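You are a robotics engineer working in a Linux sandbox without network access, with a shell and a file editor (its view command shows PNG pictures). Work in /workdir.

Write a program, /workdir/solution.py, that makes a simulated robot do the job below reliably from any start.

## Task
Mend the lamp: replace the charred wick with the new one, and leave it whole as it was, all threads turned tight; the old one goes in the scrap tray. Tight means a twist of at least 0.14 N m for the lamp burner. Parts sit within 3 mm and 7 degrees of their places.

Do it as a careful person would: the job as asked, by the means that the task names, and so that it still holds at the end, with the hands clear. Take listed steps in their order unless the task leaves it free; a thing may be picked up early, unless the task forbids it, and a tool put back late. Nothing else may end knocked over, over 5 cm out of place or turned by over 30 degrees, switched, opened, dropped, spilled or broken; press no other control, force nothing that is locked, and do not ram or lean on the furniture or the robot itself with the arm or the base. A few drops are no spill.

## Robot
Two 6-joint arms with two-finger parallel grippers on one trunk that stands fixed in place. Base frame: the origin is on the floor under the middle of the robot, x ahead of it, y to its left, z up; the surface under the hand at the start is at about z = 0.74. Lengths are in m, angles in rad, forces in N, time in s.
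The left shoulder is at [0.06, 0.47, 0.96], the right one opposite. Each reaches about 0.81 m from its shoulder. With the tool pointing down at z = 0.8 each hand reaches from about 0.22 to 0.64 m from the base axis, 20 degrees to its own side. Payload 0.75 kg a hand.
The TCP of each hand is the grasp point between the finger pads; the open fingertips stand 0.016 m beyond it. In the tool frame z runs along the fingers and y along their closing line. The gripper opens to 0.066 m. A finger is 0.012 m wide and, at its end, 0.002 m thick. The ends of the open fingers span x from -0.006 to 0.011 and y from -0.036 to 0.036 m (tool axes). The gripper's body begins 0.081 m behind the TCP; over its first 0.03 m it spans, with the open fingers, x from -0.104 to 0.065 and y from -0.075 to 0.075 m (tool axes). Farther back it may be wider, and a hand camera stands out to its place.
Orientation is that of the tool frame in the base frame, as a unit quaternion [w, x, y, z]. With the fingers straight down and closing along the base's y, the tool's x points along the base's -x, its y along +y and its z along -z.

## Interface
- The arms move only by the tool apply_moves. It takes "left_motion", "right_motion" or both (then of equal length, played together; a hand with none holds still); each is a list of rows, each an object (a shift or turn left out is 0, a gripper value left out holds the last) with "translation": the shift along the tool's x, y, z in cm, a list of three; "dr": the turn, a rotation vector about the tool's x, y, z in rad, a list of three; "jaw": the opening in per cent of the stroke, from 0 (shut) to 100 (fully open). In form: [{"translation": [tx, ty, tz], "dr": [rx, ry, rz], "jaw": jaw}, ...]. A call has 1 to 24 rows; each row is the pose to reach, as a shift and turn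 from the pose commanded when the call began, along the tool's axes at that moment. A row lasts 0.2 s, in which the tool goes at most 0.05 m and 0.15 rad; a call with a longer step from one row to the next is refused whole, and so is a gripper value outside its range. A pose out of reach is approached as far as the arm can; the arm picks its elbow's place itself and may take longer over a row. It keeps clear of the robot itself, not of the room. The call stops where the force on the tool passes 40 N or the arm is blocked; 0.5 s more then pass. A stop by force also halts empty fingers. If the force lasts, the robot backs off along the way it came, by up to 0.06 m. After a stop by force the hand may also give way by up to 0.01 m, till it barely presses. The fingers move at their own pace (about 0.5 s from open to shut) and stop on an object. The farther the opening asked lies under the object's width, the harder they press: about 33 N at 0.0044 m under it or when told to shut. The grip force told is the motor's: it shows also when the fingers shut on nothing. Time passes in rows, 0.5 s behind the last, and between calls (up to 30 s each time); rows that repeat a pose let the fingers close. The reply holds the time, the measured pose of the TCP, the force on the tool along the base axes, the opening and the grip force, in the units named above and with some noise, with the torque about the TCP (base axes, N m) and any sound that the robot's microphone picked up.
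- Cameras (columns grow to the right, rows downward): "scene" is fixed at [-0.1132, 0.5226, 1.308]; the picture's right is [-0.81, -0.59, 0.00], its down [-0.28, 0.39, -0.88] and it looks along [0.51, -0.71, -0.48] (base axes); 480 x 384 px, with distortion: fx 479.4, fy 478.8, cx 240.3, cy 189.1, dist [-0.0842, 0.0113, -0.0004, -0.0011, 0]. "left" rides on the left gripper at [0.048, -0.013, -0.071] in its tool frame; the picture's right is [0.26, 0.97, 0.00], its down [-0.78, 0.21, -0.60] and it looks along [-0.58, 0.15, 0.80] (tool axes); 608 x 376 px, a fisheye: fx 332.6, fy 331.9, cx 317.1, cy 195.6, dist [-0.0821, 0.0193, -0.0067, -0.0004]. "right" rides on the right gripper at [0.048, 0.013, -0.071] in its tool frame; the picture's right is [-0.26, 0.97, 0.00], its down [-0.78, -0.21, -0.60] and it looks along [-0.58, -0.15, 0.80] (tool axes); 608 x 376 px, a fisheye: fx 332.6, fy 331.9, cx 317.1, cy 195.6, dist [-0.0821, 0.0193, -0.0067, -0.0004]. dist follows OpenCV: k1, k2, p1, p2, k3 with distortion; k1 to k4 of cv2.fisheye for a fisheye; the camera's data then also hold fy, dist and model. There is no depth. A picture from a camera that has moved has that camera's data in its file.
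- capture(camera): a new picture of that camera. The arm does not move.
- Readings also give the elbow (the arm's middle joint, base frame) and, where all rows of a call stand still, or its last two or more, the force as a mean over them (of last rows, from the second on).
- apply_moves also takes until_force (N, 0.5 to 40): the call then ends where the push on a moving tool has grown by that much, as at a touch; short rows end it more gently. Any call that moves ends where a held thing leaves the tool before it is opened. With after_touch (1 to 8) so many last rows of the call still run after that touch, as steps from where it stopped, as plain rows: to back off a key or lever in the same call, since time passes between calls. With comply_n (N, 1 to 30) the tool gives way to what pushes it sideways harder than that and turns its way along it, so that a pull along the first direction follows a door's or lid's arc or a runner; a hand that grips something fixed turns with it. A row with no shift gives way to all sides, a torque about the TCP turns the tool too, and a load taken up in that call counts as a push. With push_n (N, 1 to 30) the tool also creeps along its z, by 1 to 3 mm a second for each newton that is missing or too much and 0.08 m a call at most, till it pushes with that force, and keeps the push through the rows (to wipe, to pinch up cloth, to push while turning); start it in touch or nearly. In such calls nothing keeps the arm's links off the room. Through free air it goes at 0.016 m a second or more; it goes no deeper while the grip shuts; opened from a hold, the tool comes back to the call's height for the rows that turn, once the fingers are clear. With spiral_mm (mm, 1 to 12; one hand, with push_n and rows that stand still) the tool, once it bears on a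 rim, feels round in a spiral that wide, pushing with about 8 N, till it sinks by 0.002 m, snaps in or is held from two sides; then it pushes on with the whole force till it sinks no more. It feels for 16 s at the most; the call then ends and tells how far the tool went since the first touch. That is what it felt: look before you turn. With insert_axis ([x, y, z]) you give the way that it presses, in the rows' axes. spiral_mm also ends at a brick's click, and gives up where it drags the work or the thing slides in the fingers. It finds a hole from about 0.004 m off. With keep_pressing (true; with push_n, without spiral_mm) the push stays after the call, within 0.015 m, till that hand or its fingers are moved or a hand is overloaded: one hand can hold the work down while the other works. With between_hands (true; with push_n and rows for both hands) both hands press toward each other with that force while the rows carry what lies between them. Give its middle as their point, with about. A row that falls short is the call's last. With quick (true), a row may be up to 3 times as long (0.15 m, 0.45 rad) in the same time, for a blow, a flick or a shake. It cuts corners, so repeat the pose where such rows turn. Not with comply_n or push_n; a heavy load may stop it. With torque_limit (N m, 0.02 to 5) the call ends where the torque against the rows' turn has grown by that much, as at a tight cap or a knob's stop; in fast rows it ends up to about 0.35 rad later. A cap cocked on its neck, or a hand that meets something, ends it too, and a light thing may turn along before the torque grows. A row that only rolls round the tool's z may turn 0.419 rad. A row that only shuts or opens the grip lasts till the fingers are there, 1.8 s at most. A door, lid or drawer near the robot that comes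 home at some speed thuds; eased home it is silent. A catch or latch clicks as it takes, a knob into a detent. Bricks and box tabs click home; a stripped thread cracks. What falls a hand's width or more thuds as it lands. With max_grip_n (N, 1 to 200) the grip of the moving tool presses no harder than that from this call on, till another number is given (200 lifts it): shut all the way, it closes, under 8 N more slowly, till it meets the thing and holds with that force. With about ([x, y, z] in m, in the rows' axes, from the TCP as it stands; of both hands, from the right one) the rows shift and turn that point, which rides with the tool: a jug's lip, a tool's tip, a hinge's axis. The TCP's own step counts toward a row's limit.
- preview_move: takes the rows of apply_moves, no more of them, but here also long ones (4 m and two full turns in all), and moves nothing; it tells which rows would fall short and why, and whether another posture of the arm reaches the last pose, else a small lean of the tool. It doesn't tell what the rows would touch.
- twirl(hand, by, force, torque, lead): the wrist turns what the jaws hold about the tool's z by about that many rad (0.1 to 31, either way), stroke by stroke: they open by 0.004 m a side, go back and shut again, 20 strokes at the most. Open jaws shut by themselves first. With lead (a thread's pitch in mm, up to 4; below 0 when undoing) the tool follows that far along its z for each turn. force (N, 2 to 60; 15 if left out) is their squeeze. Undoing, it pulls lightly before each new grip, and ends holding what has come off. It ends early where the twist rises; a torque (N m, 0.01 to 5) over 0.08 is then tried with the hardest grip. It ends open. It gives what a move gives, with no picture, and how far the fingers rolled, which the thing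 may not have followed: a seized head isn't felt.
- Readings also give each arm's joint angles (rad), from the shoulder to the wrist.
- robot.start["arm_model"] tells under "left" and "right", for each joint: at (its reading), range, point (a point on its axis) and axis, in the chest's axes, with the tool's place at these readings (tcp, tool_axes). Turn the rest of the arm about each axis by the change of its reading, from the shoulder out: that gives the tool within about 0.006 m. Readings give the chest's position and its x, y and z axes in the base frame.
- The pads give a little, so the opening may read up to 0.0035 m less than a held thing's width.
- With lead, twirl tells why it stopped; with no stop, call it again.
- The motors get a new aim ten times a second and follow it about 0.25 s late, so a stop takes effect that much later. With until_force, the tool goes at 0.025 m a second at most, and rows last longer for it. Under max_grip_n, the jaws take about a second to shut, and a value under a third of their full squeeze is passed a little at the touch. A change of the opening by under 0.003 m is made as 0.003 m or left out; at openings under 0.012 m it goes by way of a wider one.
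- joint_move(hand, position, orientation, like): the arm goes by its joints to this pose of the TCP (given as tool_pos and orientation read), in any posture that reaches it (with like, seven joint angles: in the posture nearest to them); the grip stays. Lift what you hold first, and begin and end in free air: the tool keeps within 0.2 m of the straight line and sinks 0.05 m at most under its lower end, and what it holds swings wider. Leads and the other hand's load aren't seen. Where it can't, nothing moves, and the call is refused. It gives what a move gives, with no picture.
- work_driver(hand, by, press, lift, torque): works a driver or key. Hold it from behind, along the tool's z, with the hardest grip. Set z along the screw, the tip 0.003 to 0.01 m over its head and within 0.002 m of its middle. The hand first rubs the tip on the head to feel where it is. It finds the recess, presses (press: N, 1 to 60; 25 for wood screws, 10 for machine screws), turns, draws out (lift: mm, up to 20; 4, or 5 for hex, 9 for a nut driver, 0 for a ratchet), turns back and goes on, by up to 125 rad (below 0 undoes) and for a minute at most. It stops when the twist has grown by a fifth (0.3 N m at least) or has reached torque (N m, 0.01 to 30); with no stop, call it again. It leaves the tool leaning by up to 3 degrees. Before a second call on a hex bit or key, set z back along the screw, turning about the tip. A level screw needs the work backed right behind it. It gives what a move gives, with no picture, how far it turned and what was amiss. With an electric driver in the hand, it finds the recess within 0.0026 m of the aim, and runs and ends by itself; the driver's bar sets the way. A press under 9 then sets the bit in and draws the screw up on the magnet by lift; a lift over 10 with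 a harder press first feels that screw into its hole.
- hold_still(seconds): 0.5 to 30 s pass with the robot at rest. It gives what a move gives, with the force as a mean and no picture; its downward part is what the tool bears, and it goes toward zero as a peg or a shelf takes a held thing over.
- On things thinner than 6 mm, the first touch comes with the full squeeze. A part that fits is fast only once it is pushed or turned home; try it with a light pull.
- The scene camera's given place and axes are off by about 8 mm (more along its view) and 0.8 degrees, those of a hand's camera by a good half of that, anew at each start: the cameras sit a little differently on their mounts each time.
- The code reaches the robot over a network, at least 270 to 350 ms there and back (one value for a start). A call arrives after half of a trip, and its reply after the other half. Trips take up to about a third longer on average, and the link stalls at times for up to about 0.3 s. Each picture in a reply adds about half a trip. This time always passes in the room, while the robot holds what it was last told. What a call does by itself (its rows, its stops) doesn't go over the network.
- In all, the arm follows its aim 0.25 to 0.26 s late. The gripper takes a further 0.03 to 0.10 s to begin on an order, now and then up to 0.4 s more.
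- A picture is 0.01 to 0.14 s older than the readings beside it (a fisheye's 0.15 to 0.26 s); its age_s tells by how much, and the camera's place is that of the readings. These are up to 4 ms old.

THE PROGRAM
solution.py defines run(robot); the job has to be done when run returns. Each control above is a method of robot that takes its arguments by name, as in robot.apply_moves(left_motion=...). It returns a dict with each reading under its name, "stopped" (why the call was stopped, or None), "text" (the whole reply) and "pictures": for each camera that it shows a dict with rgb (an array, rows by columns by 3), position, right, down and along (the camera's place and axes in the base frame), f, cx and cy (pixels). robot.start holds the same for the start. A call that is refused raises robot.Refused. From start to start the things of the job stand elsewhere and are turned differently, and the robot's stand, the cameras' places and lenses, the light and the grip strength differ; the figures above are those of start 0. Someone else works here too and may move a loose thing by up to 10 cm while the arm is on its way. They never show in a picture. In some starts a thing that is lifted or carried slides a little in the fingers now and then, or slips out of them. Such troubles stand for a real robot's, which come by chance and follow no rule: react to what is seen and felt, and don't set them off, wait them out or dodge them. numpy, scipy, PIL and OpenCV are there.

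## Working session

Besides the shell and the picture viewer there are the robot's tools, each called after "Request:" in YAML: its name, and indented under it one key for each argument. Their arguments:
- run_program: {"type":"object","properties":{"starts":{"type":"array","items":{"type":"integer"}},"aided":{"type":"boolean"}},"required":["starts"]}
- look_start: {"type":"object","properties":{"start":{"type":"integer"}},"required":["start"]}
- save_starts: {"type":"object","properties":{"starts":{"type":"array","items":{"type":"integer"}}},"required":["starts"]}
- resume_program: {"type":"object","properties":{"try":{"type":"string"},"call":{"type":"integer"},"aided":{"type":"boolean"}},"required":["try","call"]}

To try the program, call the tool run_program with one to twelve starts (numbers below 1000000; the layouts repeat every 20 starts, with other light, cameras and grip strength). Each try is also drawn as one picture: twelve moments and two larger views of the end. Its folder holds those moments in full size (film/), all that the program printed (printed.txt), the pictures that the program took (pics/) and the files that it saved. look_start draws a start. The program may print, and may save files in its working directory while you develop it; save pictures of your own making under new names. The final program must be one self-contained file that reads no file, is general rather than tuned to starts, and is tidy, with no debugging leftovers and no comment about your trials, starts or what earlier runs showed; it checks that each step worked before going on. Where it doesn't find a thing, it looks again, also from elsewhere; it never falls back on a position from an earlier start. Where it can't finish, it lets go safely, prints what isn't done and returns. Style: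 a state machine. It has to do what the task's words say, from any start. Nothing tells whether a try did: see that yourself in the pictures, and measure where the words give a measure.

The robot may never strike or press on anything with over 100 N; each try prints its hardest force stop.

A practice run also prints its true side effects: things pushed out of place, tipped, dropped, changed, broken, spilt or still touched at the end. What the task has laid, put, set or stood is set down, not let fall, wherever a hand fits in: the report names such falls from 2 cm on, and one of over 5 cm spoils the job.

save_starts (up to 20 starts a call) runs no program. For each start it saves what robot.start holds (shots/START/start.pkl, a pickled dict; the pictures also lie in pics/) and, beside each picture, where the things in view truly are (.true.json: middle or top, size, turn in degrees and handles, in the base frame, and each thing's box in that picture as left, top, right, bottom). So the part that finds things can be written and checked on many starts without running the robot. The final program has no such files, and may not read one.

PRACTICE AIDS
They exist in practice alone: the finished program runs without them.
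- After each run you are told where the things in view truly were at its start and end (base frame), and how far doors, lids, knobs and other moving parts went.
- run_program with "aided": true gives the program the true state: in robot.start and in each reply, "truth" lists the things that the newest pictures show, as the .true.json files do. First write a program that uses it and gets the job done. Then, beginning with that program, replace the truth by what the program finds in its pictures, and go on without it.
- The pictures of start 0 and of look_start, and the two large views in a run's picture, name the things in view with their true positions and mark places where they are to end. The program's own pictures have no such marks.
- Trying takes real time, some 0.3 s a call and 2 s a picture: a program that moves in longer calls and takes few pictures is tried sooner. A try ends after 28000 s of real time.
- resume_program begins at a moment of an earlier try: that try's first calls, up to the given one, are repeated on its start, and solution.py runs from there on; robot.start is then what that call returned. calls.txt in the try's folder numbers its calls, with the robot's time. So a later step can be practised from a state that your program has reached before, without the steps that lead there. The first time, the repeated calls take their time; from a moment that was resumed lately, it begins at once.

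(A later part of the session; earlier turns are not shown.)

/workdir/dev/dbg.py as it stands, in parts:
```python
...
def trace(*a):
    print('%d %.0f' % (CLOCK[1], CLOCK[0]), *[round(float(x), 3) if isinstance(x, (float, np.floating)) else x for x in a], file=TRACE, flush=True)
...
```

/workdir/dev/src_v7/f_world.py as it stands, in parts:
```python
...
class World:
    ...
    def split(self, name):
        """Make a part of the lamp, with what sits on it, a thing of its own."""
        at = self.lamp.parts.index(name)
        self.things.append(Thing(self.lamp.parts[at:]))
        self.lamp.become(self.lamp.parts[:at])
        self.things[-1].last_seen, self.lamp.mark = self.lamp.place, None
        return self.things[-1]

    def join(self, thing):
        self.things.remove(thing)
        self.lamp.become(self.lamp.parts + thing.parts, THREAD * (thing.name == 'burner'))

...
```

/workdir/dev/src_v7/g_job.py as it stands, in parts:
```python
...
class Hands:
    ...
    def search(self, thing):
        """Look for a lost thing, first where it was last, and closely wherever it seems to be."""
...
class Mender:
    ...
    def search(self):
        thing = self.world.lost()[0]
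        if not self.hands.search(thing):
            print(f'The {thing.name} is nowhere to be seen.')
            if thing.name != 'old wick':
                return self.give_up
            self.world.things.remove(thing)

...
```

```bash
cd /workdir && sed -n 1,436p src/g_job.py
```

```text
# ---------------------------------------------------------------- handling things

# A grip: its part, its height over the part's underside, the width there, how far the jaws open
# for it, and their force. For a part that is carried: how far over its seat it comes free, how
# far over it it may come to rest, and how far aside the hand has to stand to see past it.
Grip = namedtuple('Grip', 'part height width opening force entry slack aside', defaults=[0] * 3)
GRIPS = {'chimney': Grip('chimney', 0.108, 0.0342, STROKE, 20, 0.018, 0.005, 0.13),
         'burner': Grip('burner', 0.020, 0.052, STROKE, 26, 0.028, 0.007, 0.04),
         'old wick': Grip('old wick', 0.018, 0.021, 0.044, 20, 0.030, 0.004, 0.04),
         'new wick': Grip('new wick', 0.018, 0.021, 0.044, 20, 0.030, 0.004, 0.04)}
CHIMNEY_BASE = Grip('chimney', 0.011, 0.044, STROKE, 20)
SHADE_NECK = Grip('shade', 0.037, 0.0418, STROKE, 20)
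PAD = 0.008                         # how far beyond the TCP the pads bear on a part
YAWS = np.linspace(-1.6, 1.6, 9)
EASY_PITCH = 0.45
NEAREST_X = 0.2                     # the hands keep this far ahead of the trunk
SWEEP = 2.5                         # how far the wrist rolls to either side in a stroke
LOOKOUTS = list(grid([0.33, 0.47, 0.22, 0.6], [-0.22, -0.06, 0.1, 0.28]).reshape(-1, 3))


class Hands:
    """Looks at, takes and sets down things; each step raises Trouble if it has not worked."""

    def __init__(self, robot):
        self.arms = [Arm(robot, 'left'), Arm(robot, 'right')]
        self.world = World(self.arms)
        self.out = list(self.arms)          # the arms that are not at rest
        self.rng, self.unrest = np.random.default_rng(0), 0.0

    def vary(self, size, count=None):
        """Chance amounts, so that a step that has failed is not tried again just as before."""
        return self.unrest * self.rng.uniform(-size, size, count)

    def holder(self):
        return next((arm for arm in self.arms if arm.load), None)

    def nearest(self, place):
        return min(self.arms, key=lambda arm: distance(place, arm.shoulder))

    # going places

    def travel(self, arm, target):
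        """Up, across and down to target, once the other arm is out of the way."""
        for other in set(self.out) - {arm}:
            self.rest(other)
        self.out = [arm]
        self.cross(arm, target)

    def cross(self, arm, target):
        """A load is carried slowly and low; an empty hand stays up all the way."""
        start = arm.aim
        way = [start] + arm.way(start, target, 0.012)
        heights = maximum_filter1d(self.world.headroom(arm, way), 3)
        if arm.load:
            heights = np.minimum(np.maximum.accumulate(heights),
                                 np.maximum.accumulate(heights[::-1])[::-1])
        else:
            way, heights = [start, target], [max(start[2, 3], target[2, 3], *heights)] * 2
        heights[0], heights[-1] = max(heights[0], start[2, 3]), max(heights[-1], target[2, 3])
        arm.move(*[arm.eased(raised(T, z - T[2, 3])) for T, z in zip(way, heights)], target)

    def rest(self, arm):
        self.cross(arm, arm.pointing(arm.shoulder + [0.29, -0.07 * arm.side, 0.08]))

    # looking

    def view(self, arm):
        """Take a picture, and measure anew how the load sits in the fingers."""
        view = Sight(arm, arm.robot.capture(camera=arm.name))
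        if arm.load:
            self.measure_hold(arm, view)
            view.hide_shape(arm.load.shape, arm.hold)
        self.world.note_table(view)
        return view

    def measure_hold(self, arm, view):
        """Fit the load where it was in the fingers, and failing that where it may have slid."""
        def fit_from(slide, swivel, scale):
            guess = pose(-slide * arm.tool[2, :3], rot([0, swivel, 0])) @ arm.hold
            spread = doubt(guess[:3, 3], scale * np.array([0.002, 0.001, 0.002]),
                           [0.015, 0.04 * scale, 0.01])
            return measure(view, arm.load.shape, guess, spread)

        fits = [fit_from(0, 0, 1)]
        if fits[0].support < 0.3:
            fits += [fit_from(slide, swivel, 2) for slide in (0, 0.007, 0.014)
                     for swivel in (0, -0.2, 0.2)]
        fit = max(fits, key=lambda fit: fit.support + 0.02 * (fit is fits[0]))
        trace('  in hand', arm.load.name, fit.support, len(fits), fit.pose[:3, 3] * 1e3, np.degrees(fit.pose[:2, 2]), 'moved', change_between(arm.hold, fit.pose)[:3] * 1e3, 'w', arm.width)  #DBG
        if fit.support < 0.8 * Round.sure or not self.grips(arm):
            raise Trouble(f'the {arm.load.name} is not to be seen in the fingers')
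        arm.hold = fit.pose

    def look_from(self, arm, target):
        """Come down to target, or as near over it as is safe, and take a picture."""
        lack = self.world.headroom(arm, [target])[0] - target[2, 3]
        target = arm.eased(raised(target, max(0, lack)))
        self.travel(arm, arm.eased(arm.run_up(target)))
        arm.move(target, step=0.009)
        return self.view(arm)

    def look_down(self, arm, place, height, aside, back=0.04):
        """Look at place with fingers or load at least height over the table, aside and back."""
        out, yaw = arm.outward(place), self.vary(0.5)
        place = (np.r_[place[:2] + self.vary(0.015, 2), TABLE_Z + height] - back * out
                 - aside * arm.side * np.cross(UP, out))
        place[0] = max(place[0], NEAREST_X)
        return self.look_from(arm, arm.eased(arm.bearing(place, yaw) if arm.load
                                             else arm.pointing(place + FINGERTIP * UP, 0, yaw)))

    def look_out(self, arm, place, height=0.27, unlike=None):
        """Look at place through the free part of the picture, if asked unlike an earlier view."""
        blank = Sight(arm, arm.robot.start)
        if arm.load:
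            blank.hide_shape(arm.load.shape, arm.hold)
        ray, choices = blank.free_ray(), []
        for pitch, yaw in product((0, 0.3), YAWS):
            stand = np.r_[place[:2], TABLE_Z + FINGERTIP + height]
            for _ in range(6):
                T = arm.eased(arm.pointing(stand, pitch, yaw))
                eye, sight = mapped(T, arm.mount[:3, 3]), T[:3, :3] @ ray
                miss = (place - eye + sight * (eye[2] - TABLE_Z) / min(sight[2], -0.3)) * [1, 1, 0]
                stand = stand + 0.6 * miss
                stand[0] = max(stand[0], NEAREST_X)
                stand += max(0, 0.25 - distance(stand, arm.shoulder)) * arm.outward(stand)
            lack = self.world.headroom(arm, [T])[0] - T[2, 3]
            cost = 30 * (np.linalg.norm(miss) + max(0, lack)) + self.vary(0.3)
            if unlike:
                cost -= 5 * distance(eye, mapped(unlike.tool, arm.mount[:3, 3]))
            choices.append((cost + 0.2 * abs(yaw) + 0.3 * pitch, T))
        choices.sort(key=lambda choice: choice[0])
        return self.look_from(arm, next((T for _, T in choices if arm.reaches(T)), choices[0][1]))

    def watcher(self, place):
        """The arm to look at place with, its jaws open if they are empty; None if too far."""
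        arm = self.holder() or self.nearest(place)
        if not arm.load and arm.width < 0.06:
            arm.jaws(STROKE)
        return arm if distance(place, arm.shoulder) < 0.72 else None

    def hints(self, thing):
        """Places at which the thing seems to be, from lookout after lookout; faint ones last."""
        lookouts, faint = LOOKOUTS, []
        if thing.last_seen is not None:
            lookouts = sorted(LOOKOUTS + [thing.last_seen],
                              key=lambda place: distance(place, thing.last_seen))
        for lookout in lookouts:
            arm = self.watcher(lookout)
            found = self.world.traces(self.look_out(arm, lookout), thing) if arm else []
            for score, place in found:
                trace('  hint', thing.name, score, place[:2] * 1e3, true_at(thing.name)[:2] * 1e3)  #DBG
                if score > 0.68:
                    yield place
                elif score > 0.45:
                    faint.append((score, place))
        yield from (place for _, place in sorted(faint, key=lambda hint: -hint[0])[:12])

    def search(self, thing):
        """Look for a lost thing, first where it was last, and closely wherever it seems to be."""
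        world, height, tried = self.world, thing.shape.height, []
        if thing.name in GRIPS and thing.last_seen is not None and world.lamp.pose is not None:
            arm = self.watcher(world.lamp.place)
            if arm and distance(thing.last_seen, world.lamp.place) < 0.06:
                view = self.look_down(arm, world.lamp.place, height + 0.11, 0.7 * height)
                if world.find_on_lamp(view, thing):
                    return True
        for place in self.hints(thing):
            arm = self.watcher(place)
            if arm and sum(distance(place, old) < 0.03 for old in tried) < 2:
                tried.append(place)
                first = self.look_out(arm, place, height + 0.08)
                second = self.look_out(arm, place, height + 0.08, first)
                if world.identify([first, second], thing, place):
                    return True
        return False

    def confirm(self, view, thing, shift):
        if not self.world.see(view, thing, shift):
            thing.forget()
            raise Trouble(f'the {thing.name} is not where it was')

    def inspect(self, arm, thing):
        if thing is self.world.tray:
            view = self.look_out(arm, thing.place, 0.12)
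        elif arm.load:
            view = self.look_down(arm, thing.middle, thing.top + 0.025, GRIPS[arm.load.name].aside,
                                  0.03 * ('wick' in arm.load.name))
        else:
            view = self.look_down(arm, thing.middle, thing.top + 0.025, 0.02)
        self.confirm(view, thing, 0.008)

    def hover(self, arm, thing, target_of, tolerance):
        """Settle at target_of() and look at the thing, till the look confirms its place."""
        point = arm.hold[:3, 3] if arm.load else np.zeros(3)
        self.travel(arm, arm.run_up(target_of()))
        for attempt in range(5):
            arm.settle(target_of(), tolerance, point)
            view = self.view(arm)
            if not (arm.load and arm.load.name == 'chimney'):       # the shade hides the lamp
                self.confirm(view, thing, max(0.003, 3 * tolerance))
            miss = mapped(arm.tool, point) - mapped(target_of(), point)
            trace('  hover miss', miss * 1e3, np.degrees(change_between(arm.tool, target_of())[3:]))  #DBG
            if np.linalg.norm(miss * [1, 1, 0.3]) < (1.5 + 0.25 * attempt) * tolerance:
                return
        raise Trouble(f'the hand does not come to rest over the {thing.name}')

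    # taking

    def grip_pose(self, grip, axes):
        """Where the tool, turned as axes, takes the grip with its fingers clear of the table."""
        place = self.world.host(grip.part).seat_of(grip.part, grip.height)
        T = pose(place - PAD * axes[:, 2], axes)
        tips = mapped(T, on_finger(FINGER_HULLS[0], 0, 1))
        return raised(T, max(0, TABLE_Z + 0.003 - tips[:, 2].min()))

    def grasp(self, arm, grip, axes):
        """From above the part, close the jaws on it with the tool turned as axes."""
        thing = self.world.host(grip.part)
        rise = FINGERTIP + (0.028 if thing.fallen else Round([grip.part]).height - grip.height)
        self.hover(arm, thing, lambda: raised(self.grip_pose(grip, axes), rise),
                   0.002 if thing.fallen else 0.0007)
        arm.shift(-rise, free=True)
        if arm.sag > 0.005:
            raise Trouble(f'the fingers came down on something at the {grip.part}')
        off = (arm.tool - self.grip_pose(grip, axes))[:3, 3] * 1e3  #DBG
        arm.relax()
        arm.jaws(0, grip.force)
        arm.goal = arm.q
        trace('closed', grip.part, arm.width, off, (arm.tool - self.grip_pose(grip, axes))[:3, 3] * 1e3, 'lift', arm.lift, true_all())  #DBG
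        if not self.grips(arm, grip):
            raise Trouble(f'the fingers missed the {grip.part}')

    def grips(self, arm, grip=None):
        """Whether the jaws are as far apart as suits the grip, or their load."""
        return abs(arm.width - (grip or GRIPS[arm.load.name]).width + 0.002) < 0.003

    def let_go(self, arm, opening):
        """Take the weight off, open the jaws and draw them up."""
        arm.unload()
        arm.jaws(opening)
        arm.shift(0.035, 0.012, free=True)

    def pick(self, name, goal):
        """Take a part with the hand, and the pitch, that best suit both its place and the goal."""
        grip, thing = GRIPS[name], self.world.host(name)
        ends = [place + (grip.height + 0.063) * UP for place in (thing.seat_of(name), goal)]
        arm = min(self.arms, key=lambda arm: arm.pitch_for(*ends))
        pitch = min(arm.pitch_for(*ends), MAX_TILT - 0.1)
        if pitch > EASY_PITCH and self.nearest(thing.place) is not self.nearest(goal):
            arm = self.nearest(thing.place)
            pitch = np.clip(arm.pitch_for(ends[0]), 0.25, MAX_TILT - 0.1)
        arm.jaws(grip.opening)
        self.inspect(arm, thing)
        self.take(arm, grip, list(product(np.arange(pitch, 0.7, 0.05), YAWS)))
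        self.lift(arm, name)
        return arm

    def take_fallen(self, thing, grip, least, most):
        """Grip a fallen part, the hand slanting against its axis by least to most if it can."""
        arm = self.nearest(thing.place)
        arm.jaws(STROKE)
        self.inspect(arm, thing)
        arm.jaws(grip.opening)
        tilt, axis = lean(thing.pose), thing.pose[:3, 2]
        out = arm.outward(thing.seat_of(grip.part, grip.height))
        heading = np.arctan2(np.cross(out, axis)[2], out @ axis)
        ways = [(1, heading), (-1, heading - np.pi * np.sign(heading))]
        if np.sin(tilt) < 0.15:
            ways = list(product((1, -1), YAWS))
        turns, slants = zip(*[((pitch, yaw), abs(tilt + sense * pitch))
                              for sense, yaw in ways if abs(yaw) < 2.4
                              for pitch in np.linspace(-MAX_TILT, MAX_TILT, 21)])
        self.take(arm, grip, turns, 3 * np.abs(slants - np.clip(slants, least, most)))
        return arm

    def take(self, arm, grip, turns, costs=0):
        """Take the grip with the best of these pairs of pitch and yaw."""
        thing = self.world.host(grip.part)
        place = thing.seat_of(grip.part, grip.height)
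        poses = [self.grip_pose(grip, arm.pointing(place, *turn)[:3, :3]) for turn in turns]
        costs = costs + self.vary(0.3, len(poses))
        best = self.world.roomiest(arm, poses, grip.opening, thing, costs)
        trace('pick', grip.part, arm.name, 'pitch, yaw', np.array(turns[best]), 'of', np.array(turns[0]))  #DBG
        self.grasp(arm, grip, poses[best][:3, :3])

    def stand_up(self, thing):
        """Take a fallen part, and set it down as nearly upright as the hand can tilt it."""
        arm = self.take_fallen(thing, GRIPS[thing.name], 0, MAX_TILT)
        self.lift(arm, thing.name)
        self.park(arm)

    def tip_up(self, thing):
        """Roll the fallen chimney over its edge toward upright; lifted, it would lose its shade.

        With its base in the air, it is only rolled over the shade's rim till the base is down.
        """
        if lean(thing.pose) > np.pi / 2:
            arm = self.take_fallen(thing, CHIMNEY_BASE, 1.55, 1.75)
            edge, turn, slide = 'shade', lean(thing.pose) - 1.15, 0
        else:
            arm = self.take_fallen(thing, SHADE_NECK, 0.5, 0.65)
            edge, turn, slide = 'chimney', lean(thing.pose), thing.rise
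        axis = unit(np.cross(thing.pose[:3, 2], UP))
        pivot = (thing.seat_of(edge)
                 + PROFILES[edge][1][0] / 1000 * np.cross(thing.pose[:3, 2], axis))
        start, arm.hold = pose(-pivot) @ arm.aim, inv(arm.tool) @ thing.pose
        thing.forget()
        arm.load, thing.last_seen = thing, pivot
        arm.move(*[pose(pivot + 0.003 * UP, rot(angle * axis)) @ start
                   for angle in np.linspace(0, turn, 14)], free=False)
        trace('tipped', true_loose())  #DBG
        self.lower(arm, *[0.005] * int(slide / 0.005))
        arm.load = None
        self.let_go(arm, STROKE)

    def lift(self, arm, name):
        """Lift the gripped part, with what sits on it, and see that nothing else comes along."""
        thing = self.world.host(name)
        arm.hold = inv(arm.tool) @ pose(thing.seat_of(name), thing.pose[:3, :3])
        if thing is self.world.lamp:
            arm.load = self.world.split(name)
            arm.shift(0.012, 0.006)
            if name != 'chimney':
                self.check_left_behind(arm)
            arm.shift(GRIPS[name].entry - 0.005, 0.006)
        else:
            rise = 0.015 + thing.fallen * GRIPS[name].entry
            thing.forget()
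            arm.load = thing
            arm.shift(rise, 0.006)
        trace('lifted', name, true_all())  #DBG
        self.view(arm)

    def check_left_behind(self, arm):
        lamp = self.world.lamp
        fit = fit_near(self.view(arm), lamp.shape, raised(lamp.pose, 0.005), 0.004)
        trace('  left behind', fit.support, ((arm.tool @ fit.pose)[:3, 3] - lamp.place) * 1e3)  #DBG
        if fit.support > Round.sure and (arm.tool @ fit.pose)[2, 3] > TABLE_Z + 0.006:
            self.lower(arm, 0.008)
            self.leave_on_lamp(arm)
            raise Trouble(f'the lamp came up with the {lamp.parts[-1]}')

    def fetch(self, name, goal):
        """Get the part into a hand that can hold it upright at goal, if need be via the table."""
        for _ in range(3):
            arm = self.holder() or self.pick(name, goal)
            T = arm.bearing(goal + 0.04 * UP)
            if arm.stretch(T) < 0.01 and lean(T @ arm.hold) < 0.01:
                return arm
            self.park(arm, (self.nearest(goal), 0.64))
        raise Trouble(f'the place for the {name} is out of reach')

    # setting down

    def lower(self, arm, *steps):
        """Lower the load by the steps, then bit by bit, till it is borne; gives its height then."""
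        height = arm.underside(arm.tool) - TABLE_Z
        for step in steps + (0.003,) * 7:
            arm.shift(-step, 0.005)
            before, height = height, arm.underside(arm.tool) - TABLE_Z
            trace('  lower', step * 1e3, 'height', height * 1e3, 'off', (arm.tool - arm.aim)[:3, 3] * 1e3, 'lift', arm.lift, true_all())  #DBG
            if arm.sag > 0.006 or arm.sag > 0.003 and before - height < 0.0007:
                return height
        raise Trouble(f'nothing bears the {arm.load.name}')

    def best_yaw(self, arm, place, host=None):
        poses, costs = [arm.bearing(place, yaw) for yaw in YAWS], self.vary(0.3, len(YAWS))
        return YAWS[self.world.roomiest(arm, poses, GRIPS[arm.load.name].opening, host, costs)]

    def put_down(self, arm, place, yaw, opening):
        """From a little above place, set the load down there."""
        thing = arm.load
        arm.move(*[arm.bearing(place + over * UP, yaw) for over in (0.025, 0.007)], step=0.009)
        if self.lower(arm, 0.005) > place[2] - TABLE_Z + 0.008:
            arm.shift(0.03)
            raise Trouble(f'something is in the way of the {thing.name}')
        held, arm.load = arm.tool @ arm.hold, None
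        thing.last_seen = np.r_[held[:2, 3], place[2]]
        thing.pose = pose(thing.last_seen) if lean(held) < 0.1 else None
        self.let_go(arm, opening)
        if thing.pose is not None:
            self.confirm(self.view(arm), thing, 0.003)

    def park(self, arm, *reaches):
        """Set the load down on the bare table, where the (arm, range) pairs reach it too."""
        world, thing = self.world, arm.load
        reaches += ((arm, EASY_REACH - 0.015 - WRIST_TO_TCP * np.clip(arm.hold[0, 2], -0.4, 0.1)),)
        for lookout in sorted(LOOKOUTS, key=lambda place: distance(place, arm.tool[:3, 3])):
            place = world.free_spot(thing, reaches)
            if place is not None:
                yaw = self.best_yaw(arm, place)
                trace('put down', thing.name, place, 'yaw', yaw)  #DBG
                self.travel(arm, arm.bearing(place + 0.035 * UP, yaw))
                self.view(arm)
                return self.put_down(arm, place, yaw, GRIPS[thing.name].opening)
            if self.watcher(lookout):
                self.look_out(arm, lookout)
        raise Trouble(f'no bare place for the {thing.name} is to be seen')

    def scrap(self):
        """Stand the old wick in the middle of the tray."""
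        tray = self.world.tray
        arm = self.fetch('old wick', tray.place + Tray.floor * UP)
        self.inspect(arm, tray)
        yaw = self.best_yaw(arm, tray.place + Tray.floor * UP, tray)
        self.hover(arm, tray, lambda: arm.bearing(tray.place + 0.04 * UP, yaw), 0.002)
        self.put_down(arm, tray.place + Tray.floor * UP, yaw, 0.034)
        trace('scrapped', true_loose())  #DBG
        self.inspect(arm, tray)

    def fit(self, name):
        """Set the part on the lamp, in its seat."""
        lamp, grip = self.world.lamp, GRIPS[name]
        arm = self.fetch(name, lamp.seat_of(name, grip.entry))
        self.inspect(arm, lamp)
        if name == 'burner':
            self.verify(arm, 'new wick')
        yaw = self.best_yaw(arm, lamp.seat_of(name), lamp)
        self.hover(arm, lamp, lambda: arm.bearing(lamp.seat_of(name, grip.entry + 0.005), yaw),
                   0.0008 if name == 'chimney' else 0.00045)
        trace('insert', name, 'yaw', yaw, true_all())  #DBG
        lamp.mark = None
        steps = [0.010] + [0.005] * int((grip.entry - grip.slack) / 0.005)
        if self.lower(arm, *steps) > SEATS[name] + grip.slack:
            arm.shift(grip.entry + 0.01)
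            raise Trouble(f'the {name} does not go into its seat')
        self.leave_on_lamp(arm)
        self.verify(arm, name)

    def verify(self, arm, name):
        """The lamp's top part has to be seen in its seat, or else it counts as lost."""
        if not self.in_place(arm, name):
            self.world.split(name)
            raise Trouble(f'the {name} does not sit in its place')
```

```bash
cd /workdir && sed -n 565,703p src/g_job.py; cat dev/tight.py; ls runs
```

```text
        self.finish()

    def next_state(self):
        if self.world.lost():
            return self.search
        (state, part), arm = self.next_step(), self.hands.holder()
        return self.set_aside if arm and arm.load.name != part else state

    def next_step(self):
        """The first step of the job that is not done, and the part that may be in hand for it."""
        parts, old = self.lamp.parts, self.world.host('old wick')
        if self.crowding():
            return self.move_chimney, None
        if self.fallen():
            return self.stand_up, None
        if 'old wick' in parts and 'chimney' in parts:
            return self.move_chimney, None
        if 'old wick' in parts and 'burner' in parts:
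            return self.take_off_burner, None
        if old and not self.world.scrapped(old):
            return self.scrap_old_wick, 'old wick'
        if 'new wick' not in parts:
            return self.fit_new_wick, 'new wick'
        if 'burner' not in parts:
            return self.fit_burner, 'burner'
        if self.lamp.rise:
            return self.tighten_burner, None
        if 'chimney' not in parts:
            return self.fit_chimney, 'chimney'
        return (self.finish if self.checked else self.check), None

    def fallen(self):
        return [thing for thing in self.world.standing()
                if thing.fallen and not self.world.scrapped(thing)]

    def crowding(self):
        """Whether the chimney stands so near the lamp or a part that no hand fits in."""
        chimney = self.world.host('chimney')
        others = [thing for thing in self.world.standing(chimney) if thing is not self.world.tray]
        return (chimney is not self.lamp and chimney.pose is not None and not chimney.fallen
                and any(distance(thing.middle, chimney.place) < thing.shape.radius + 0.07
                        for thing in others))

    def first_look(self):
        for arm in self.hands.arms:
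            view = Sight(arm, self.robot.start)
            self.world.note_table(view)
            self.take_stock(view)
        return self.survey

    def survey(self):
        for place in LOOKOUTS[:4]:
            self.take_stock(self.hands.look_out(self.hands.watcher(place), place))

    def take_stock(self, view):
        for thing in self.world.things:
            self.world.find(view, thing)

    def search(self):
        thing = self.world.lost()[0]
        if not self.hands.search(thing):
            print(f'The {thing.name} is nowhere to be seen.')
            if thing.name != 'old wick':
                return self.give_up
            self.world.things.remove(thing)

    def stand_up(self):
        thing = self.fallen()[0]
        if thing.rise:
            self.hands.tip_up(thing)
        else:
            self.hands.stand_up(thing)

    def move_chimney(self):
        self.hands.park(self.hands.pick('chimney', self.world.host('chimney').seat_of('chimney')))

    def take_off_burner(self):
        self.hands.unscrew()

    def set_aside(self):
        arm = self.hands.holder()
        if arm:
            self.hands.park(arm)

    def scrap_old_wick(self):
        self.hands.scrap()

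    def fit_new_wick(self):
        self.hands.fit('new wick')

    def fit_burner(self):
        self.hands.fit('burner')

    def tighten_burner(self):
        if not self.hands.screw_down():
            self.lamp.become(self.lamp.parts, 0)
            return self.take_off_burner

    def fit_chimney(self):
        self.hands.fit('chimney')

    def check(self):
        """See that the old wick is still in the tray."""
        old, arm = self.world.host('old wick'), self.hands.watcher(self.world.tray.place)
        self.hands.inspect(arm, self.world.tray)
        if old:
            self.hands.confirm(self.hands.view(arm), old, 0.005)
        self.checked = True

    def recover(self):
        """Get clear; a load that has failed at the same step three times is gripped anew."""
        self.hands.get_clear()
        if self.hands.holder() and self.troubles[-3:] == self.troubles[-1:] * 3:
            self.troubles.append(self.recover)
            return self.set_aside

    def give_up(self):
        """Set down what is held, on a bare place or else right where it is."""
        for step in (self.hands.get_clear, self.set_aside, self.hands.shed):
            with suppress(Exception):
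                step()
        return self.finish

    def finish(self):
        """Take the hands away and tell what is not done."""
        for arm in self.hands.out:
            with suppress(Exception):
                self.hands.rest(arm)
        world, parts = self.world, self.lamp.parts
        goals = {'the old wick is not seen in the tray': world.scrapped(world.host('old wick')),
                 'the new wick is not in': 'new wick' in parts,
                 'the burner is not screwed on tight': 'burner' in parts and not self.lamp.rise,
                 'chimney and shade are not on': 'chimney' in parts}
        undone = [text for text, done in goals.items() if not done]
        print('Not done: ' + '; '.join(undone) + '.' if undone else 'The lamp is mended.')


def run(robot):
    Mender(robot).run()
# tight.py PREFIX : last twists of the tightening, and the burner's true height and turn
import sys,glob,re
for d in sorted(glob.glob('runs/'+sys.argv[1]+'*')):
    L=open(d+'/trace.txt').read().splitlines()
    idle=[l.split()[-1] for l in L if 'idle twist' in l]
    sn=[l for l in L if '  snug' in l]
    tw=[re.search(r'twist (\S+)',l)[1][:5] for l in sn]
    seat=[re.sub(r' foot.*','',l.split('seating')[1]) for l in L if 'seating burner' in l]
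    print(d[5:],'idle',idle[-1:], 'snug',' '.join(tw[-10:]),'|',' '.join(seat[-1].split()) if seat else '')
002_start7
003_start7
004_start7
005_start7
006_start7
007_start14
007_start6
007_start7
008_start7
009_start7
010_start14
010_start7
011_start14
012_start14
013_start14
014_start14
015_start16
016_start1
016_start15
016_start16
016_start8
017_start23
018_start2
018_start23
019_start24
019_start25
019_start29
019_start30
019_start31
019_start32
019_start33
019_start37
019_start38
019_start39
020_start30
021_start30
022_start40
022_start43
022_start44
022_start45
022_start49
022_start51
022_start53
022_start58
023_start44
024_start44
025_start60
025_start61
025_start62
025_start63
025_start64
025_start65
025_start66
025_start67
025_start68
025_start69
025_start70
025_start71
026_start65
027_start61
028_start69
029_start72
029_start73
029_start74
029_start75
029_start76
029_start77
029_start78
029_start79
029_start80
029_start81
030_start82
030_start83
030_start84
030_start85
030_start86
031_start84
032_start84
033_start100
033_start101
033_start102
033_start103
033_start104
033_start105
033_start106
033_start107
033_start108
033_start109
034_start110
034_start111
034_start112
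034_start113
034_start114
034_start115
034_start116
034_start117
034_start118
034_start119
035_start113
035_start115
```

```bash
cd /workdir && grep -n "idle twist\|  turn \|  snug\|stopped\|closed burner" runs/035_start115/trace.txt | tail -70 | cut -c1-260; echo; grep -n "idle twist\|  turn \|  snug\|stopped\|closed burner" runs/035_start113/trace.txt | tail -26 | cut -c1-260
```

```text
270:367 601   turn -2.032 None twist -0.154 lift 6.5 sag 2.49 foot [510. 120. 740.] y-90.0 t0 | new [0. 1. 0.] t0 | bur [0. 0. 3.] t0 y-59.0
271:371 608   idle twist 0.162
277:382 624 closed burner 0.05 [ 0.1  -0.09 -0.7 ] [ 0.25 -0.22 -1.14] lift 0.2 foot [510. 120. 740.] y-90.0 t0 | new [0. 1. 0.] t0 | bur [0. 0. 3.] t0 y-59.0
278:384 629   turn 1.97 None twist -0.142 lift 6.5 sag 3.601 foot [510. 120. 740.] y-90.0 t0 | new [0. 1. 0.] t0 | bur [0. 0. 2.] t0 y-89.0
279:385 631   turn 1.47 None twist -0.146 lift 11.0 sag 3.387 foot [510. 120. 740.] y-90.0 t0 | new [0. 1. 0.] t0 | bur [0. 0. 2.] t0 y-118.0
280:386 633   turn 0.97 None twist -0.14 lift 8.2 sag 3.19 foot [510. 120. 740.] y-90.0 t0 | new [0. 1. 0.] t0 | bur [0. 0. 2.] t0 y-147.0
281:387 635   turn 0.47 None twist -0.205 lift 9.8 sag 2.936 foot [510. 120. 740.] y-90.0 t0 | new [0. 1. 0.] t0 | bur [0. 0. 2.] t0 y-175.0
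282:388 637   turn -0.03 None twist -0.149 lift 6.3 sag 2.761 foot [510. 120. 740.] y-90.0 t0 | new [0. 1. 0.] t0 | bur [0. 0. 2.] t0 y156.0
283:389 639   turn -0.53 None twist -0.108 lift 7.6 sag 2.584 foot [510. 120. 740.] y-90.0 t0 | new [0. 1. 0.] t0 | bur [0. 0. 2.] t0 y127.0
284:390 641   turn -1.03 None twist -0.114 lift 4.6 sag 2.463 foot [510. 120. 740.] y-90.0 t0 | new [0. 1. 0.] t0 | bur [0. 0. 1.] t0 y98.0
285:391 643   turn -1.53 None twist -0.121 lift 5.3 sag 2.191 foot [510. 120. 740.] y-90.0 t0 | new [0. 1. 0.] t0 | bur [0. 0. 1.] t0 y70.0
286:392 646   turn -2.03 None twist -0.121 lift 5.3 sag 2.154 foot [510. 120. 740.] y-90.0 t0 | new [0. 1. 0.] t0 | bur [0. 0. 1.] t0 y41.0
287:396 653   idle twist 0.128
292:405 666 closed burner 0.05 [ 0.5   0.56 -0.01] [-0.05  1.21  1.1 ] lift 0.0 foot [510. 120. 740.] y-90.0 t0 | new [0. 1. 0.] t0 | bur [0. 0. 1.] t0 y41.0
293:407 669   turn 1.964 None twist -0.174 lift 10.2 sag 4.423 foot [510. 120. 740.] y-90.0 t0 | new [0. 1. 0.] t0 | bur [0. 0. 1.] t0 y13.0
294:408 671   turn 1.464 None twist -0.136 lift 7.3 sag 4.335 foot [510. 120. 740.] y-90.0 t0 | new [0. 1. 0.] t0 | bur [0. 0. 1.] t0 y-15.0
295:409 673   turn 0.964 None twist -0.137 lift 8.7 sag 3.866 foot [510. 120. 740.] y-90.0 t0 | new [0. 1. 0.] t0 | bur [0. 0. 1.] t0 y-44.0
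296:410 676   turn 0.464 None twist -0.167 lift 4.5 sag 3.894 foot [510. 120. 740.] y-90.0 t0 | new [0. 1. 0.] t0 | bur [0. 0. 0.] t0 y-73.0
297:411 678   turn -0.036 None twist -0.138 lift 8.6 sag 3.529 foot [510. 120. 740.] y-90.0 t0 | new [0. 1. 0.] t0 | bur [0. 0. 0.] t0 y-102.0
298:412 680   turn -0.536 None twist -0.128 lift 8.0 sag 3.302 foot [510. 120. 740.] y-90.0 t0 | new [0. 1. 0.] t0 | bur [0. 0. 0.] t0 y-130.0
299:413 682   turn -1.036 None twist -0.271 lift 5.5 sag 1.993 foot [510. 120. 740.] y-90.0 t0 | new [0. 1. 0.] t0 | bur [0. 0. 0.] t0 y-152.0
300:414 684   stopped: stopped in row 4 (left hand): the torque grew by the amount asked; the commanded pose is now the measured one
301:414 684   turn -1.339 stopped in row 4 (left hand): the torque grew by the amount asked; the commanded pose is now the measured one twist 0.227 lift 0.6 sag 0.0 foot [510. 120. 740.] y-90.0 t0 | new [0. 1. 0.] t0 | bur [0. 0. 0.] t0 y-164.0
302:416 687   snug -1.379 -0.028 twist -0.433 foot [510. 120. 740.] y-90.0 t0 | new [0. 1. 0.] t0 | bur [0. 0. 0.] t0 y-164.0
303:417 688   snug -1.419 -0.014 twist -0.16 foot [510. 120. 740.] y-90.0 t0 | new [0. 1. 0.] t0 | bur [0. 0. 0.] t0 y-164.0
304:418 690   snug -1.459 -0.014 twist -0.239 foot [510. 120. 740.] y-90.0 t0 | new [0. 1. 0.] t0 | bur [0. 0. 0.] t0 y-164.0
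305:419 691   snug -1.499 -0.018 twist -0.24 foot [510. 120. 740.] y-90.0 t0 | new [0. 1. 0.] t0 | bur [0. 0. 0.] t0 y-164.0
306:420 693   snug -1.539 -0.026 twist -0.309 foot [510. 120. 740.] y-90.0 t0 | new [0. 1. 0.] t0 | bur [0. 0. 0.] t0 y-164.0
307:421 694   snug -1.579 -0.024 twist -0.369 foot [510. 120. 740.] y-90.0 t0 | new [0. 1. 0.] t0 | bur [0. 0. 0.] t0 y-164.0
308:422 696   snug -1.619 -0.012 twist -0.108 foot [510. 120. 740.] y-90.0 t0 | new [0. 1. 0.] t0 | bur [0. 0. 0.] t0 y-164.0
309:423 698   snug -1.659 -0.018 twist -0.245 foot [510. 120. 740.] y-91.0 t0 | new [-1.  0.  0.] t0 | bur [0. 0. 0.] t0 y-164.0
310:424 700   snug -1.699 -0.025 twist -0.328 foot [510. 120. 740.] y-91.0 t0 | new [-1.  0.  0.] t0 | bur [0. 0. 0.] t0 y-164.0
311:425 701   snug -1.739 -0.016 twist -0.267 foot [510. 120. 740.] y-91.0 t0 | new [-1.  0.  0.] t0 | bur [0. 0. 0.] t0 y-164.0
312:426 703   snug -1.779 -0.016 twist -0.295 foot [509. 120. 740.] y-91.0 t0 | new [0. 0. 0.] t0 | bur [0. 0. 0.] t0 y-164.0
313:427 704   snug -1.819 -0.025 twist -0.307 foot [509. 120. 740.] y-91.0 t0 | new [0. 0. 0.] t0 | bur [0. 0. 0.] t0 y-165.0
314:428 706   snug -1.859 -0.019 twist -0.247 foot [509. 120. 740.] y-91.0 t0 | new [0. 0. 0.] t0 | bur [0. 0. 0.] t0 y-165.0
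315:429 707   snug -1.899 -0.025 twist -0.279 foot [508. 119. 740.] y-92.0 t0 | new [0. 1. 0.] t0 | bur [0. 0. 0.] t0 y-166.0
316:430 709   snug -1.939 -0.019 twist -0.326 foot [507. 119. 740.] y-93.0 t0 | new [0. 1. 0.] t0 | bur [0. 0. 0.] t0 y-166.0
317:431 711   snug -1.979 -0.021 twist -0.312 foot [506. 119. 740.] y-93.0 t0 | new [0. 0. 0.] t0 | bur [0. 0. 0.] t0 y-167.0
318:432 713   snug -2.019 -0.017 twist -0.117 foot [504. 121. 740.] y-91.0 t0 | new [1. 1. 0.] t0 | bur [0. 0. 0.] t0 y-165.0
319:433 714   snug -2.059 -0.024 twist -0.208 foot [504. 121. 740.] y-91.0 t0 | new [0. 1. 0.] t0 | bur [0. 0. 0.] t0 y-165.0
320:434 716   snug -2.099 -0.019 twist -0.197 foot [502. 121. 740.] y-92.0 t0 | new [1. 1. 0.] t0 | bur [0. 0. 0.] t0 y-165.0
321:435 718   snug -2.139 -0.022 twist -0.295 foot [501. 121. 740.] y-93.0 t0 | new [0. 0. 0.] t0 | bur [0. 0. 0.] t0 y-167.0
322:436 720   snug -2.179 -0.006 twist 0.004 foot [499. 122. 740.] y-92.0 t0 | new [1. 0. 0.] t0 | bur [0. 0. 0.] t0 y-163.0
323:437 721   snug -2.219 -0.022 twist -0.42 foot [497. 123. 740.] y-90.0 t0 | new [0. 0. 0.] t0 | bur [0. 0. 0.] t0 y-161.0
324:438 723   snug -2.259 -0.023 twist -0.389 foot [495. 122. 740.] y-92.0 t0 | new [1. 1. 0.] t0 | bur [0. 0. 0.] t0 y-163.0
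325:439 724   snug -2.299 -0.027 twist -0.41 foot [494. 122. 740.] y-93.0 t0 | new [0. 0. 0.] t0 | bur [0. 0. 0.] t0 y-165.0
326:440 726   snug -2.339 -0.026 twist -0.384 foot [492. 122. 740.] y-95.0 t0 | new [1. 0. 0.] t0 | bur [0. 0. 0.] t0 y-168.0
327:441 728   snug -2.379 -0.016 twist -0.147 foot [491. 123. 740.] y-94.0 t0 | new [0. 0. 0.] t0 | bur [0. 0. 0.] t0 y-165.0
328:442 729   snug -2.419 -0.023 twist -0.209 foot [491. 123. 740.] y-95.0 t0 | new [0. 0. 0.] t0 | bur [0. 0. 0.] t0 y-166.0
329:443 731   snug -2.459 -0.026 twist -0.214 foot [489. 122. 740.] y-96.0 t0 | new [0. 0. 0.] t0 | bur [0. 0. 0.] t0 y-167.0
330:444 732   snug -2.499 -0.019 twist -0.24 foot [486. 121. 740.] y-99.0 t0 | new [1. 0. 0.] t0 | bur [0. 0. 0.] t0 y-170.0
331:445 734   stopped: stopped in row 3 (left hand): the held thing left the tool; the commanded pose is now the measured one
332:445 734   snug -2.525 0.0 twist 0.001 foot [482. 123. 740.] y-99.0 t0 | new [0. 0. 0.] t0 | bur [0. 0. 0.] t0 y-168.0
333:446 735   snug -2.565 -0.005 twist -0.109 foot [482. 123. 740.] y-99.0 t0 | new [0. 0. 0.] t0 | bur [0. 0. 0.] t0 y-168.0
334:447 737   snug -2.605 -0.003 twist -0.108 foot [482. 123. 740.] y-99.0 t0 | new [0. 0. 0.] t0 | bur [0. 0. 0.] t0 y-168.0
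335:448 738   snug -2.645 -0.001 twist -0.099 foot [482. 123. 740.] y-99.0 t0 | new [0. 0. 0.] t0 | bur [0. 0. 0.] t0 y-168.0
336:452 746   idle twist 0.076
350:478 797   idle twist 0.083
357:488 811 closed burner 0.05 [ 1.81 -1.    0.63] [ 1.06 -1.23  1.71] lift 0.6 foot [482. 123. 740.] y-99.0 t0 | new [0. 0. 0.] t0 | bur [0. 0. 0.] t0 y-168.0
358:490 814   stopped: stopped in row 3 (left hand): the torque grew by the amount asked; the commanded pose is now the measured one
359:490 814   turn 2.384 stopped in row 3 (left hand): the torque grew by the amount asked; the commanded pose is now the measured one twist 0.369 lift -0.3 sag 0.0 foot [482. 123. 740.] y-99.0 t0 | new [0. 0. 0.] t0 | bur [0. 0. 0.] t0 y-167.0
360:492 816   snug 2.344 -0.021 twist -0.157 foot [482. 123. 740.] y-99.0 t0 | new [0. 0. 0.] t0 | bur [0. 0. 0.] t0 y-167.0
361:493 818   snug 2.304 -0.024 twist -0.158 foot [482. 123. 740.] y-99.0 t0 | new [0. 0. 0.] t0 | bur [0. 0. 0.] t0 y-167.0
362:494 819   snug 2.264 -0.026 twist -0.253 foot [482. 123. 740.] y-99.0 t0 | new [0. 0. 0.] t0 | bur [0. 0. 0.] t0 y-167.0
363:495 821   snug 2.224 -0.027 twist -0.388 foot [482. 123. 740.] y-99.0 t0 | new [0. 0. 0.] t0 | bur [0. 0. 0.] t0 y-168.0
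364:496 822   snug 2.184 -0.027 twist -0.363 foot [482. 123. 740.] y-99.0 t0 | new [0. 0. 0.] t0 | bur [0. 0. 0.] t0 y-170.0
365:497 824   snug 2.144 -0.027 twist -0.369 foot [482. 123. 740.] y-99.0 t0 | new [0. 0. 0.] t0 | bur [0. 0. 0.] t0 y-171.0
366:498 826   snug 2.104 -0.032 twist -0.419 foot [482. 123. 740.] y-99.0 t0 | new [1. 0. 0.] t0 | bur [0. 0. 0.] t0 y-173.0
367:499 827   snug 2.064 -0.034 twist -0.643 foot [482. 123. 740.] y-99.0 t0 | new [1. 0. 0.] t0 | bur [0. 0. 0.] t0 y-173.0

304:404 701   turn 1.457 None twist -0.123 lift 10.6 sag 4.751 foot [460.  73. 740.] y-87.0 t0 | new [0. 0. 0.] t0 | bur [0. 0. 2.] t0 y-107.0
305:405 703   turn 0.957 None twist -0.123 lift 9.8 sag 4.552 foot [460.  73. 740.] y-87.0 t0 | new [0. 0. 0.] t0 | bur [0. 0. 2.] t0 y-136.0
306:406 706   turn 0.457 None twist -0.098 lift 11.5 sag 4.311 foot [460.  73. 740.] y-87.0 t0 | new [0. 0. 0.] t0 | bur [0. 0. 2.] t0 y-164.0
307:407 708   turn -0.043 None twist -0.121 lift 11.1 sag 4.209 foot [460.  73. 740.] y-87.0 t0 | new [0. 0. 0.] t0 | bur [0. 0. 2.] t0 y167.0
308:408 710   turn -0.543 None twist -0.138 lift 8.6 sag 4.149 foot [460.  73. 740.] y-87.0 t0 | new [0. 0. 0.] t0 | bur [0. 0. 2.] t0 y138.0
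309:409 712   turn -1.043 None twist -0.125 lift 8.3 sag 3.812 foot [460.  73. 740.] y-87.0 t0 | new [0. 0. 0.] t0 | bur [0. 0. 1.] t0 y110.0
310:410 714   turn -1.543 None twist -0.117 lift 8.2 sag 3.814 foot [460.  73. 740.] y-87.0 t0 | new [0. 0. 0.] t0 | bur [0. 0. 1.] t0 y81.0
311:411 716   turn -2.043 None twist -0.124 lift 9.1 sag 3.673 foot [460.  73. 740.] y-87.0 t0 | new [0. 0. 0.] t0 | bur [1. 0. 1.] t0 y53.0
312:415 725   idle twist 0.098
316:422 735 closed burner 0.05 [0.34 0.24 2.2 ] [ 0.47 -0.34  1.81] lift 1.3 foot [461.  73. 740.] y-87.0 t0 | new [-1.  0.  0.] t0 | bur [0. 0. 1.] t0 y53.0
317:424 739   turn 1.96 None twist -0.144 lift 8.3 sag 3.455 foot [461.  73. 740.] y-87.0 t0 | new [0. 0. 0.] t0 | bur [0. 0. 1.] t0 y26.0
318:425 741   turn 1.46 None twist -0.117 lift 8.1 sag 3.243 foot [461.  73. 740.] y-87.0 t0 | new [0. 0. 0.] t0 | bur [0. 0. 1.] t0 y-4.0
319:426 743   turn 0.96 None twist -0.123 lift 5.2 sag 2.924 foot [461.  73. 740.] y-87.0 t0 | new [0. 0. 0.] t0 | bur [0. 0. 1.] t0 y-32.0
320:427 746   turn 0.46 None twist -0.084 lift 8.1 sag 2.6 foot [461.  73. 740.] y-87.0 t0 | new [0. 0. 0.] t0 | bur [0. 0. 0.] t0 y-61.0
321:428 748   turn -0.04 None twist -0.164 lift 5.0 sag 2.425 foot [461.  73. 740.] y-87.0 t0 | new [0. 0. 0.] t0 | bur [0. 0. 0.] t0 y-89.0
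322:429 750   turn -0.54 None twist -0.107 lift 5.8 sag 2.188 foot [461.  73. 740.] y-87.0 t0 | new [0. 0. 0.] t0 | bur [0. 0. 0.] t0 y-118.0
323:430 752   turn -1.04 None twist -0.329 lift 6.0 sag 2.21 foot [461.  73. 740.] y-87.0 t0 | new [0. 0. 0.] t0 | bur [0. 0. 0.] t0 y-146.0
324:431 754   snug -1.08 -0.008 twist -0.224 foot [461.  73. 740.] y-87.0 t0 | new [0. 0. 0.] t0 | bur [0. 0. 0.] t0 y-146.0
325:432 755   snug -1.12 -0.016 twist -0.262 foot [461.  73. 740.] y-87.0 t0 | new [0. 0. 0.] t0 | bur [0. 0. 0.] t0 y-146.0
326:433 757   snug -1.16 -0.011 twist -0.178 foot [461.  73. 740.] y-87.0 t0 | new [0. 0. 0.] t0 | bur [0. 0. 0.] t0 y-146.0
327:434 758   snug -1.2 -0.012 twist -0.216 foot [461.  73. 740.] y-87.0 t0 | new [0. 0. 0.] t0 | bur [0. 0. 0.] t0 y-146.0
328:435 760   snug -1.24 -0.017 twist -0.314 foot [461.  73. 740.] y-87.0 t0 | new [0. 0. 0.] t0 | bur [0. 0. 0.] t0 y-147.0
329:436 761   snug -1.28 -0.012 twist -0.325 foot [461.  73. 740.] y-87.0 t0 | new [0. 0. 0.] t0 | bur [0. 0. 0.] t0 y-150.0
330:437 763   snug -1.32 -0.014 twist -0.317 foot [461.  73. 740.] y-87.0 t0 | new [0. 0. 0.] t0 | bur [0. 0. 0.] t0 y-152.0
331:438 764   snug -1.36 -0.015 twist -0.296 foot [461.  73. 740.] y-87.0 t0 | new [0. 0. 0.] t0 | bur [0. 0. 0.] t0 y-154.0
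332:439 766   snug -1.4 -0.023 twist -0.531 foot [461.  73. 740.] y-87.0 t0 | new [0. 0. 0.] t0 | bur [0. 0. 0.] t0 y-154.0
```

```bash
cd /workdir && for p in 019 022 025 029 030; do python3 dev/tight.py $p 2>&1 | cut -c1-140; done
```

```text
019_start24 idle ['0.034'] snug -0.36 -0.56 | burner 0.314 0.429 [-0.3 -0.5 -0.36] 0.189
019_start25 idle ['0.062'] snug -0.43 -0.71 | burner 0.34 0.468 [-0.06 -0.44 -0.34] 0.288
019_start29 idle ['0.055'] snug -0.27 -0.67 | burner 0.304 0.375 [-0.17 -0.44 -0.17] 0.206
019_start30 idle ['-0.073'] snug  | 
019_start31 idle ['0.064'] snug -0.44 -0.46 | burner 0.331 0.47 [ 0.13 -0.11 -0.58] 0.504
019_start32 idle ['0.131'] snug -0.37 -0.42 -0.39 -0.57 | burner 0.367 0.475 [ 0.35 -0.65 -0.44] 0.277
019_start33 idle ['0.1'] snug -0.38 -0.36 -0.30 -0.66 | burner 0.254 0.357 [-0.04 -0.25 -0.03] 0.126
019_start37 idle ['0.102'] snug -0.34 -0.72 | burner 0.278 0.348 [-0.06 -0.53 0.29] 0.881
019_start38 idle ['-0.059'] snug  | 
019_start39 idle ['0.138'] snug -0.59 | burner 0.282 0.406 [-0.07 0.03 -0.13] 0.382
022_start40 idle ['0.115'] snug -0.44 -0.42 -0.43 -0.71 | burner 0.348 0.403 [-0.13 -0.36 -0. ] 0.19
022_start43 idle ['0.096'] snug -0.36 -0.36 -0.36 -0.64 | burner 0.327 0.393 [-0.01 -0.44 -0.08] 0.239
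022_start44 idle ['-0.111'] snug  | 
022_start45 idle ['0.068'] snug -0.33 -0.57 | burner 0.358 0.48 [ 0.21 -0.57 -0.53] 0.364
022_start49 idle ['0.067'] snug -0.57 | burner 0.383 0.433 [-0.14 -0.57 -0.29] 0.415
022_start51 idle ['0.104'] snug -0.34 -0.35 -0.38 -0.27 -0.47 | burner 0.347 0.43 [ 0.21 -0.42 -0.22] 0.178
022_start53 idle [] snug  | 
022_start58 idle ['0.13'] snug -0.27 -0.35 -0.32 -0.34 -0.39 -0.53 | burner 0.317 0.406 [ 0.08 -0.53 -0.24] 0.296
025_start60 idle [] snug  | 
025_start61 idle [] snug  | 
025_start62 idle [] snug  | 
025_start63 idle [] snug  | 
025_start64 idle [] snug  | 
025_start65 idle [] snug  | 
025_start66 idle [] snug  | 
025_start67 idle [] snug  | 
025_start68 idle [] snug  | 
025_start69 idle [] snug  | 
025_start70 idle [] snug  | 
025_start71 idle ['0.03'] snug -0.39 -0.37 -0.33 -0.51 | burner 0.312 0.409 [ 0.57 -0.36 -0.44] 0.348
029_start72 idle ['0.111'] snug -0.44 -0.43 -0.46 | burner 0.367 0.443 [ 0.08 -0.4 -0.29] 0.298
029_start73 idle ['0.077'] snug -0.37 -0.46 | burner 0.287 0.413 [-0.21 -0.47 -0.24] 0.423
029_start74 idle ['0.117'] snug -0.33 -0.33 -0.35 -0.45 -0.78 | burner 0.319 0.428 [-0.29 -0.17 -0.28] 0.205
029_start75 idle ['0.102'] snug -0.39 -0.72 | burner 0.309 0.445 [-0.02 -0.5 -0.12] 0.631
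029_start76 idle ['-0.122'] snug  | 
029_start77 idle ['0.063'] snug -0.52 | burner 0.349 0.41 [-0.18 -0.75 -0.29] 0.675
029_start78 idle ['0.126'] snug -0.28 -0.32 -0.31 -0.33 -0.58 | burner 0.325 0.421 [-0.13 -0.35 -0.47] 0.373
029_start79 idle ['0.095'] snug -0.54 | burner 0.343 0.435 [-0.05 -0.46 -0.24] 0.2
029_start80 idle ['0.113'] snug -0.43 -0.44 -0.46 | burner 0.355 0.438 [-0.22 -0.6 -0.31] 0.241
029_start81 idle ['0.067'] snug -0.35 -0.37 -0.39 -0.38 -0.51 | burner 0.314 0.412 [ 0.01 -0.47 -0.11] 0.421
030_start82 idle ['0.161'] snug -0.30 -0.37 -0.34 -0.75 | burner 0.283 0.382 [-0.05 -0.39 -0.16] 0.186
030_start83 idle ['0.096'] snug -0.36 -0.88 | burner 0.347 0.498 [ 0.17 -0.39 -0.39] 0.367
030_start84 idle ['0.134'] snug -0.35 -0.41 -0.41 -0.35 -0.50 | burner 0.349 0.313 [-0.01 -0.71 -0.16] 0.468
030_start85 idle ['0.079'] snug -0.34 -0.52 | burner 0.32 0.414 [ 0.01 -0.51 -0.26] 0.44
030_start86 idle ['0.057'] snug -0.30 -0.28 -0.38 -0.34 -0.52 | burner 0.355 0.455 [ 0.14 -0.27 -0.41] 0.461
```

```bash
cd /workdir && cat > dev/snugs.py <<'EOF'
# snugs.py : every run of snug steps in all traces, and the spread of the twist while running free
import glob,re,numpy as np
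free=[];n=0
for d in sorted(glob.glob('runs/0[1-9]*')):
    if int(d[5:8])<19: continue
    try: L=open(d+'/trace.txt').read().splitlines()
    except OSError: continue
    drag=0.1;seq=[];out=[];turns=[]
    for l in L+['end']:
        if 'idle twist' in l: drag=max(0.1,abs(float(l.split()[-1]))-0.03)
        if '  snug' in l:
            seq.append(-float(re.search(r'twist (\S+)',l)[1])-drag); continue
        if seq: out.append(seq); seq=[]; turns=turns[:-2]
        if '  turn ' in l and 'None' in l: turns.append(-float(re.search(r'twist (\S+)',l)[1])-drag)
    free+=turns
    for s in out:
        n+=1
        if len(s)>6 or s[-1]<=0.36: print(d[5:],len(s),np.round(s[:14],2))
free=np.array(free);print(n,len(free),np.percentile(free,[0,5,50,95,99,100]).round(2))
EOF
python3 dev/snugs.py; for d in runs/033* runs/034*; do python3 - "$d" <<'EOF'
import sys,re
d=sys.argv[1]
L=open(d+'/calls.txt').read().splitlines()
if d.endswith('113'): print('\n'.join(l[:150] for l in L[415:425]))
EOF
done
```

```text
035_start113 9 [0.12 0.16 0.08 0.12 0.21 0.22 0.22 0.2  0.43]
035_start115 29 [0.33 0.06 0.14 0.14 0.21 0.27 0.01 0.14 0.23 0.17 0.19 0.21 0.15 0.18]
035_start115 4 [-0.1   0.01  0.01 -0.  ]
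035_start115 8 [0.06 0.06 0.15 0.29 0.26 0.27 0.32 0.54]
40 872 [-0.09 -0.03  0.03  0.11  0.14  0.16]
416 709.0 s apply_moves
417 710.7 s apply_moves
418 711.1 s capture
419 712.7 s apply_moves
420 713.9 s apply_moves
421 715.5 s apply_moves
422 721.3 s apply_moves
423 725.0 s apply_moves
424 726.6 s apply_moves
425 727.0 s capture
```

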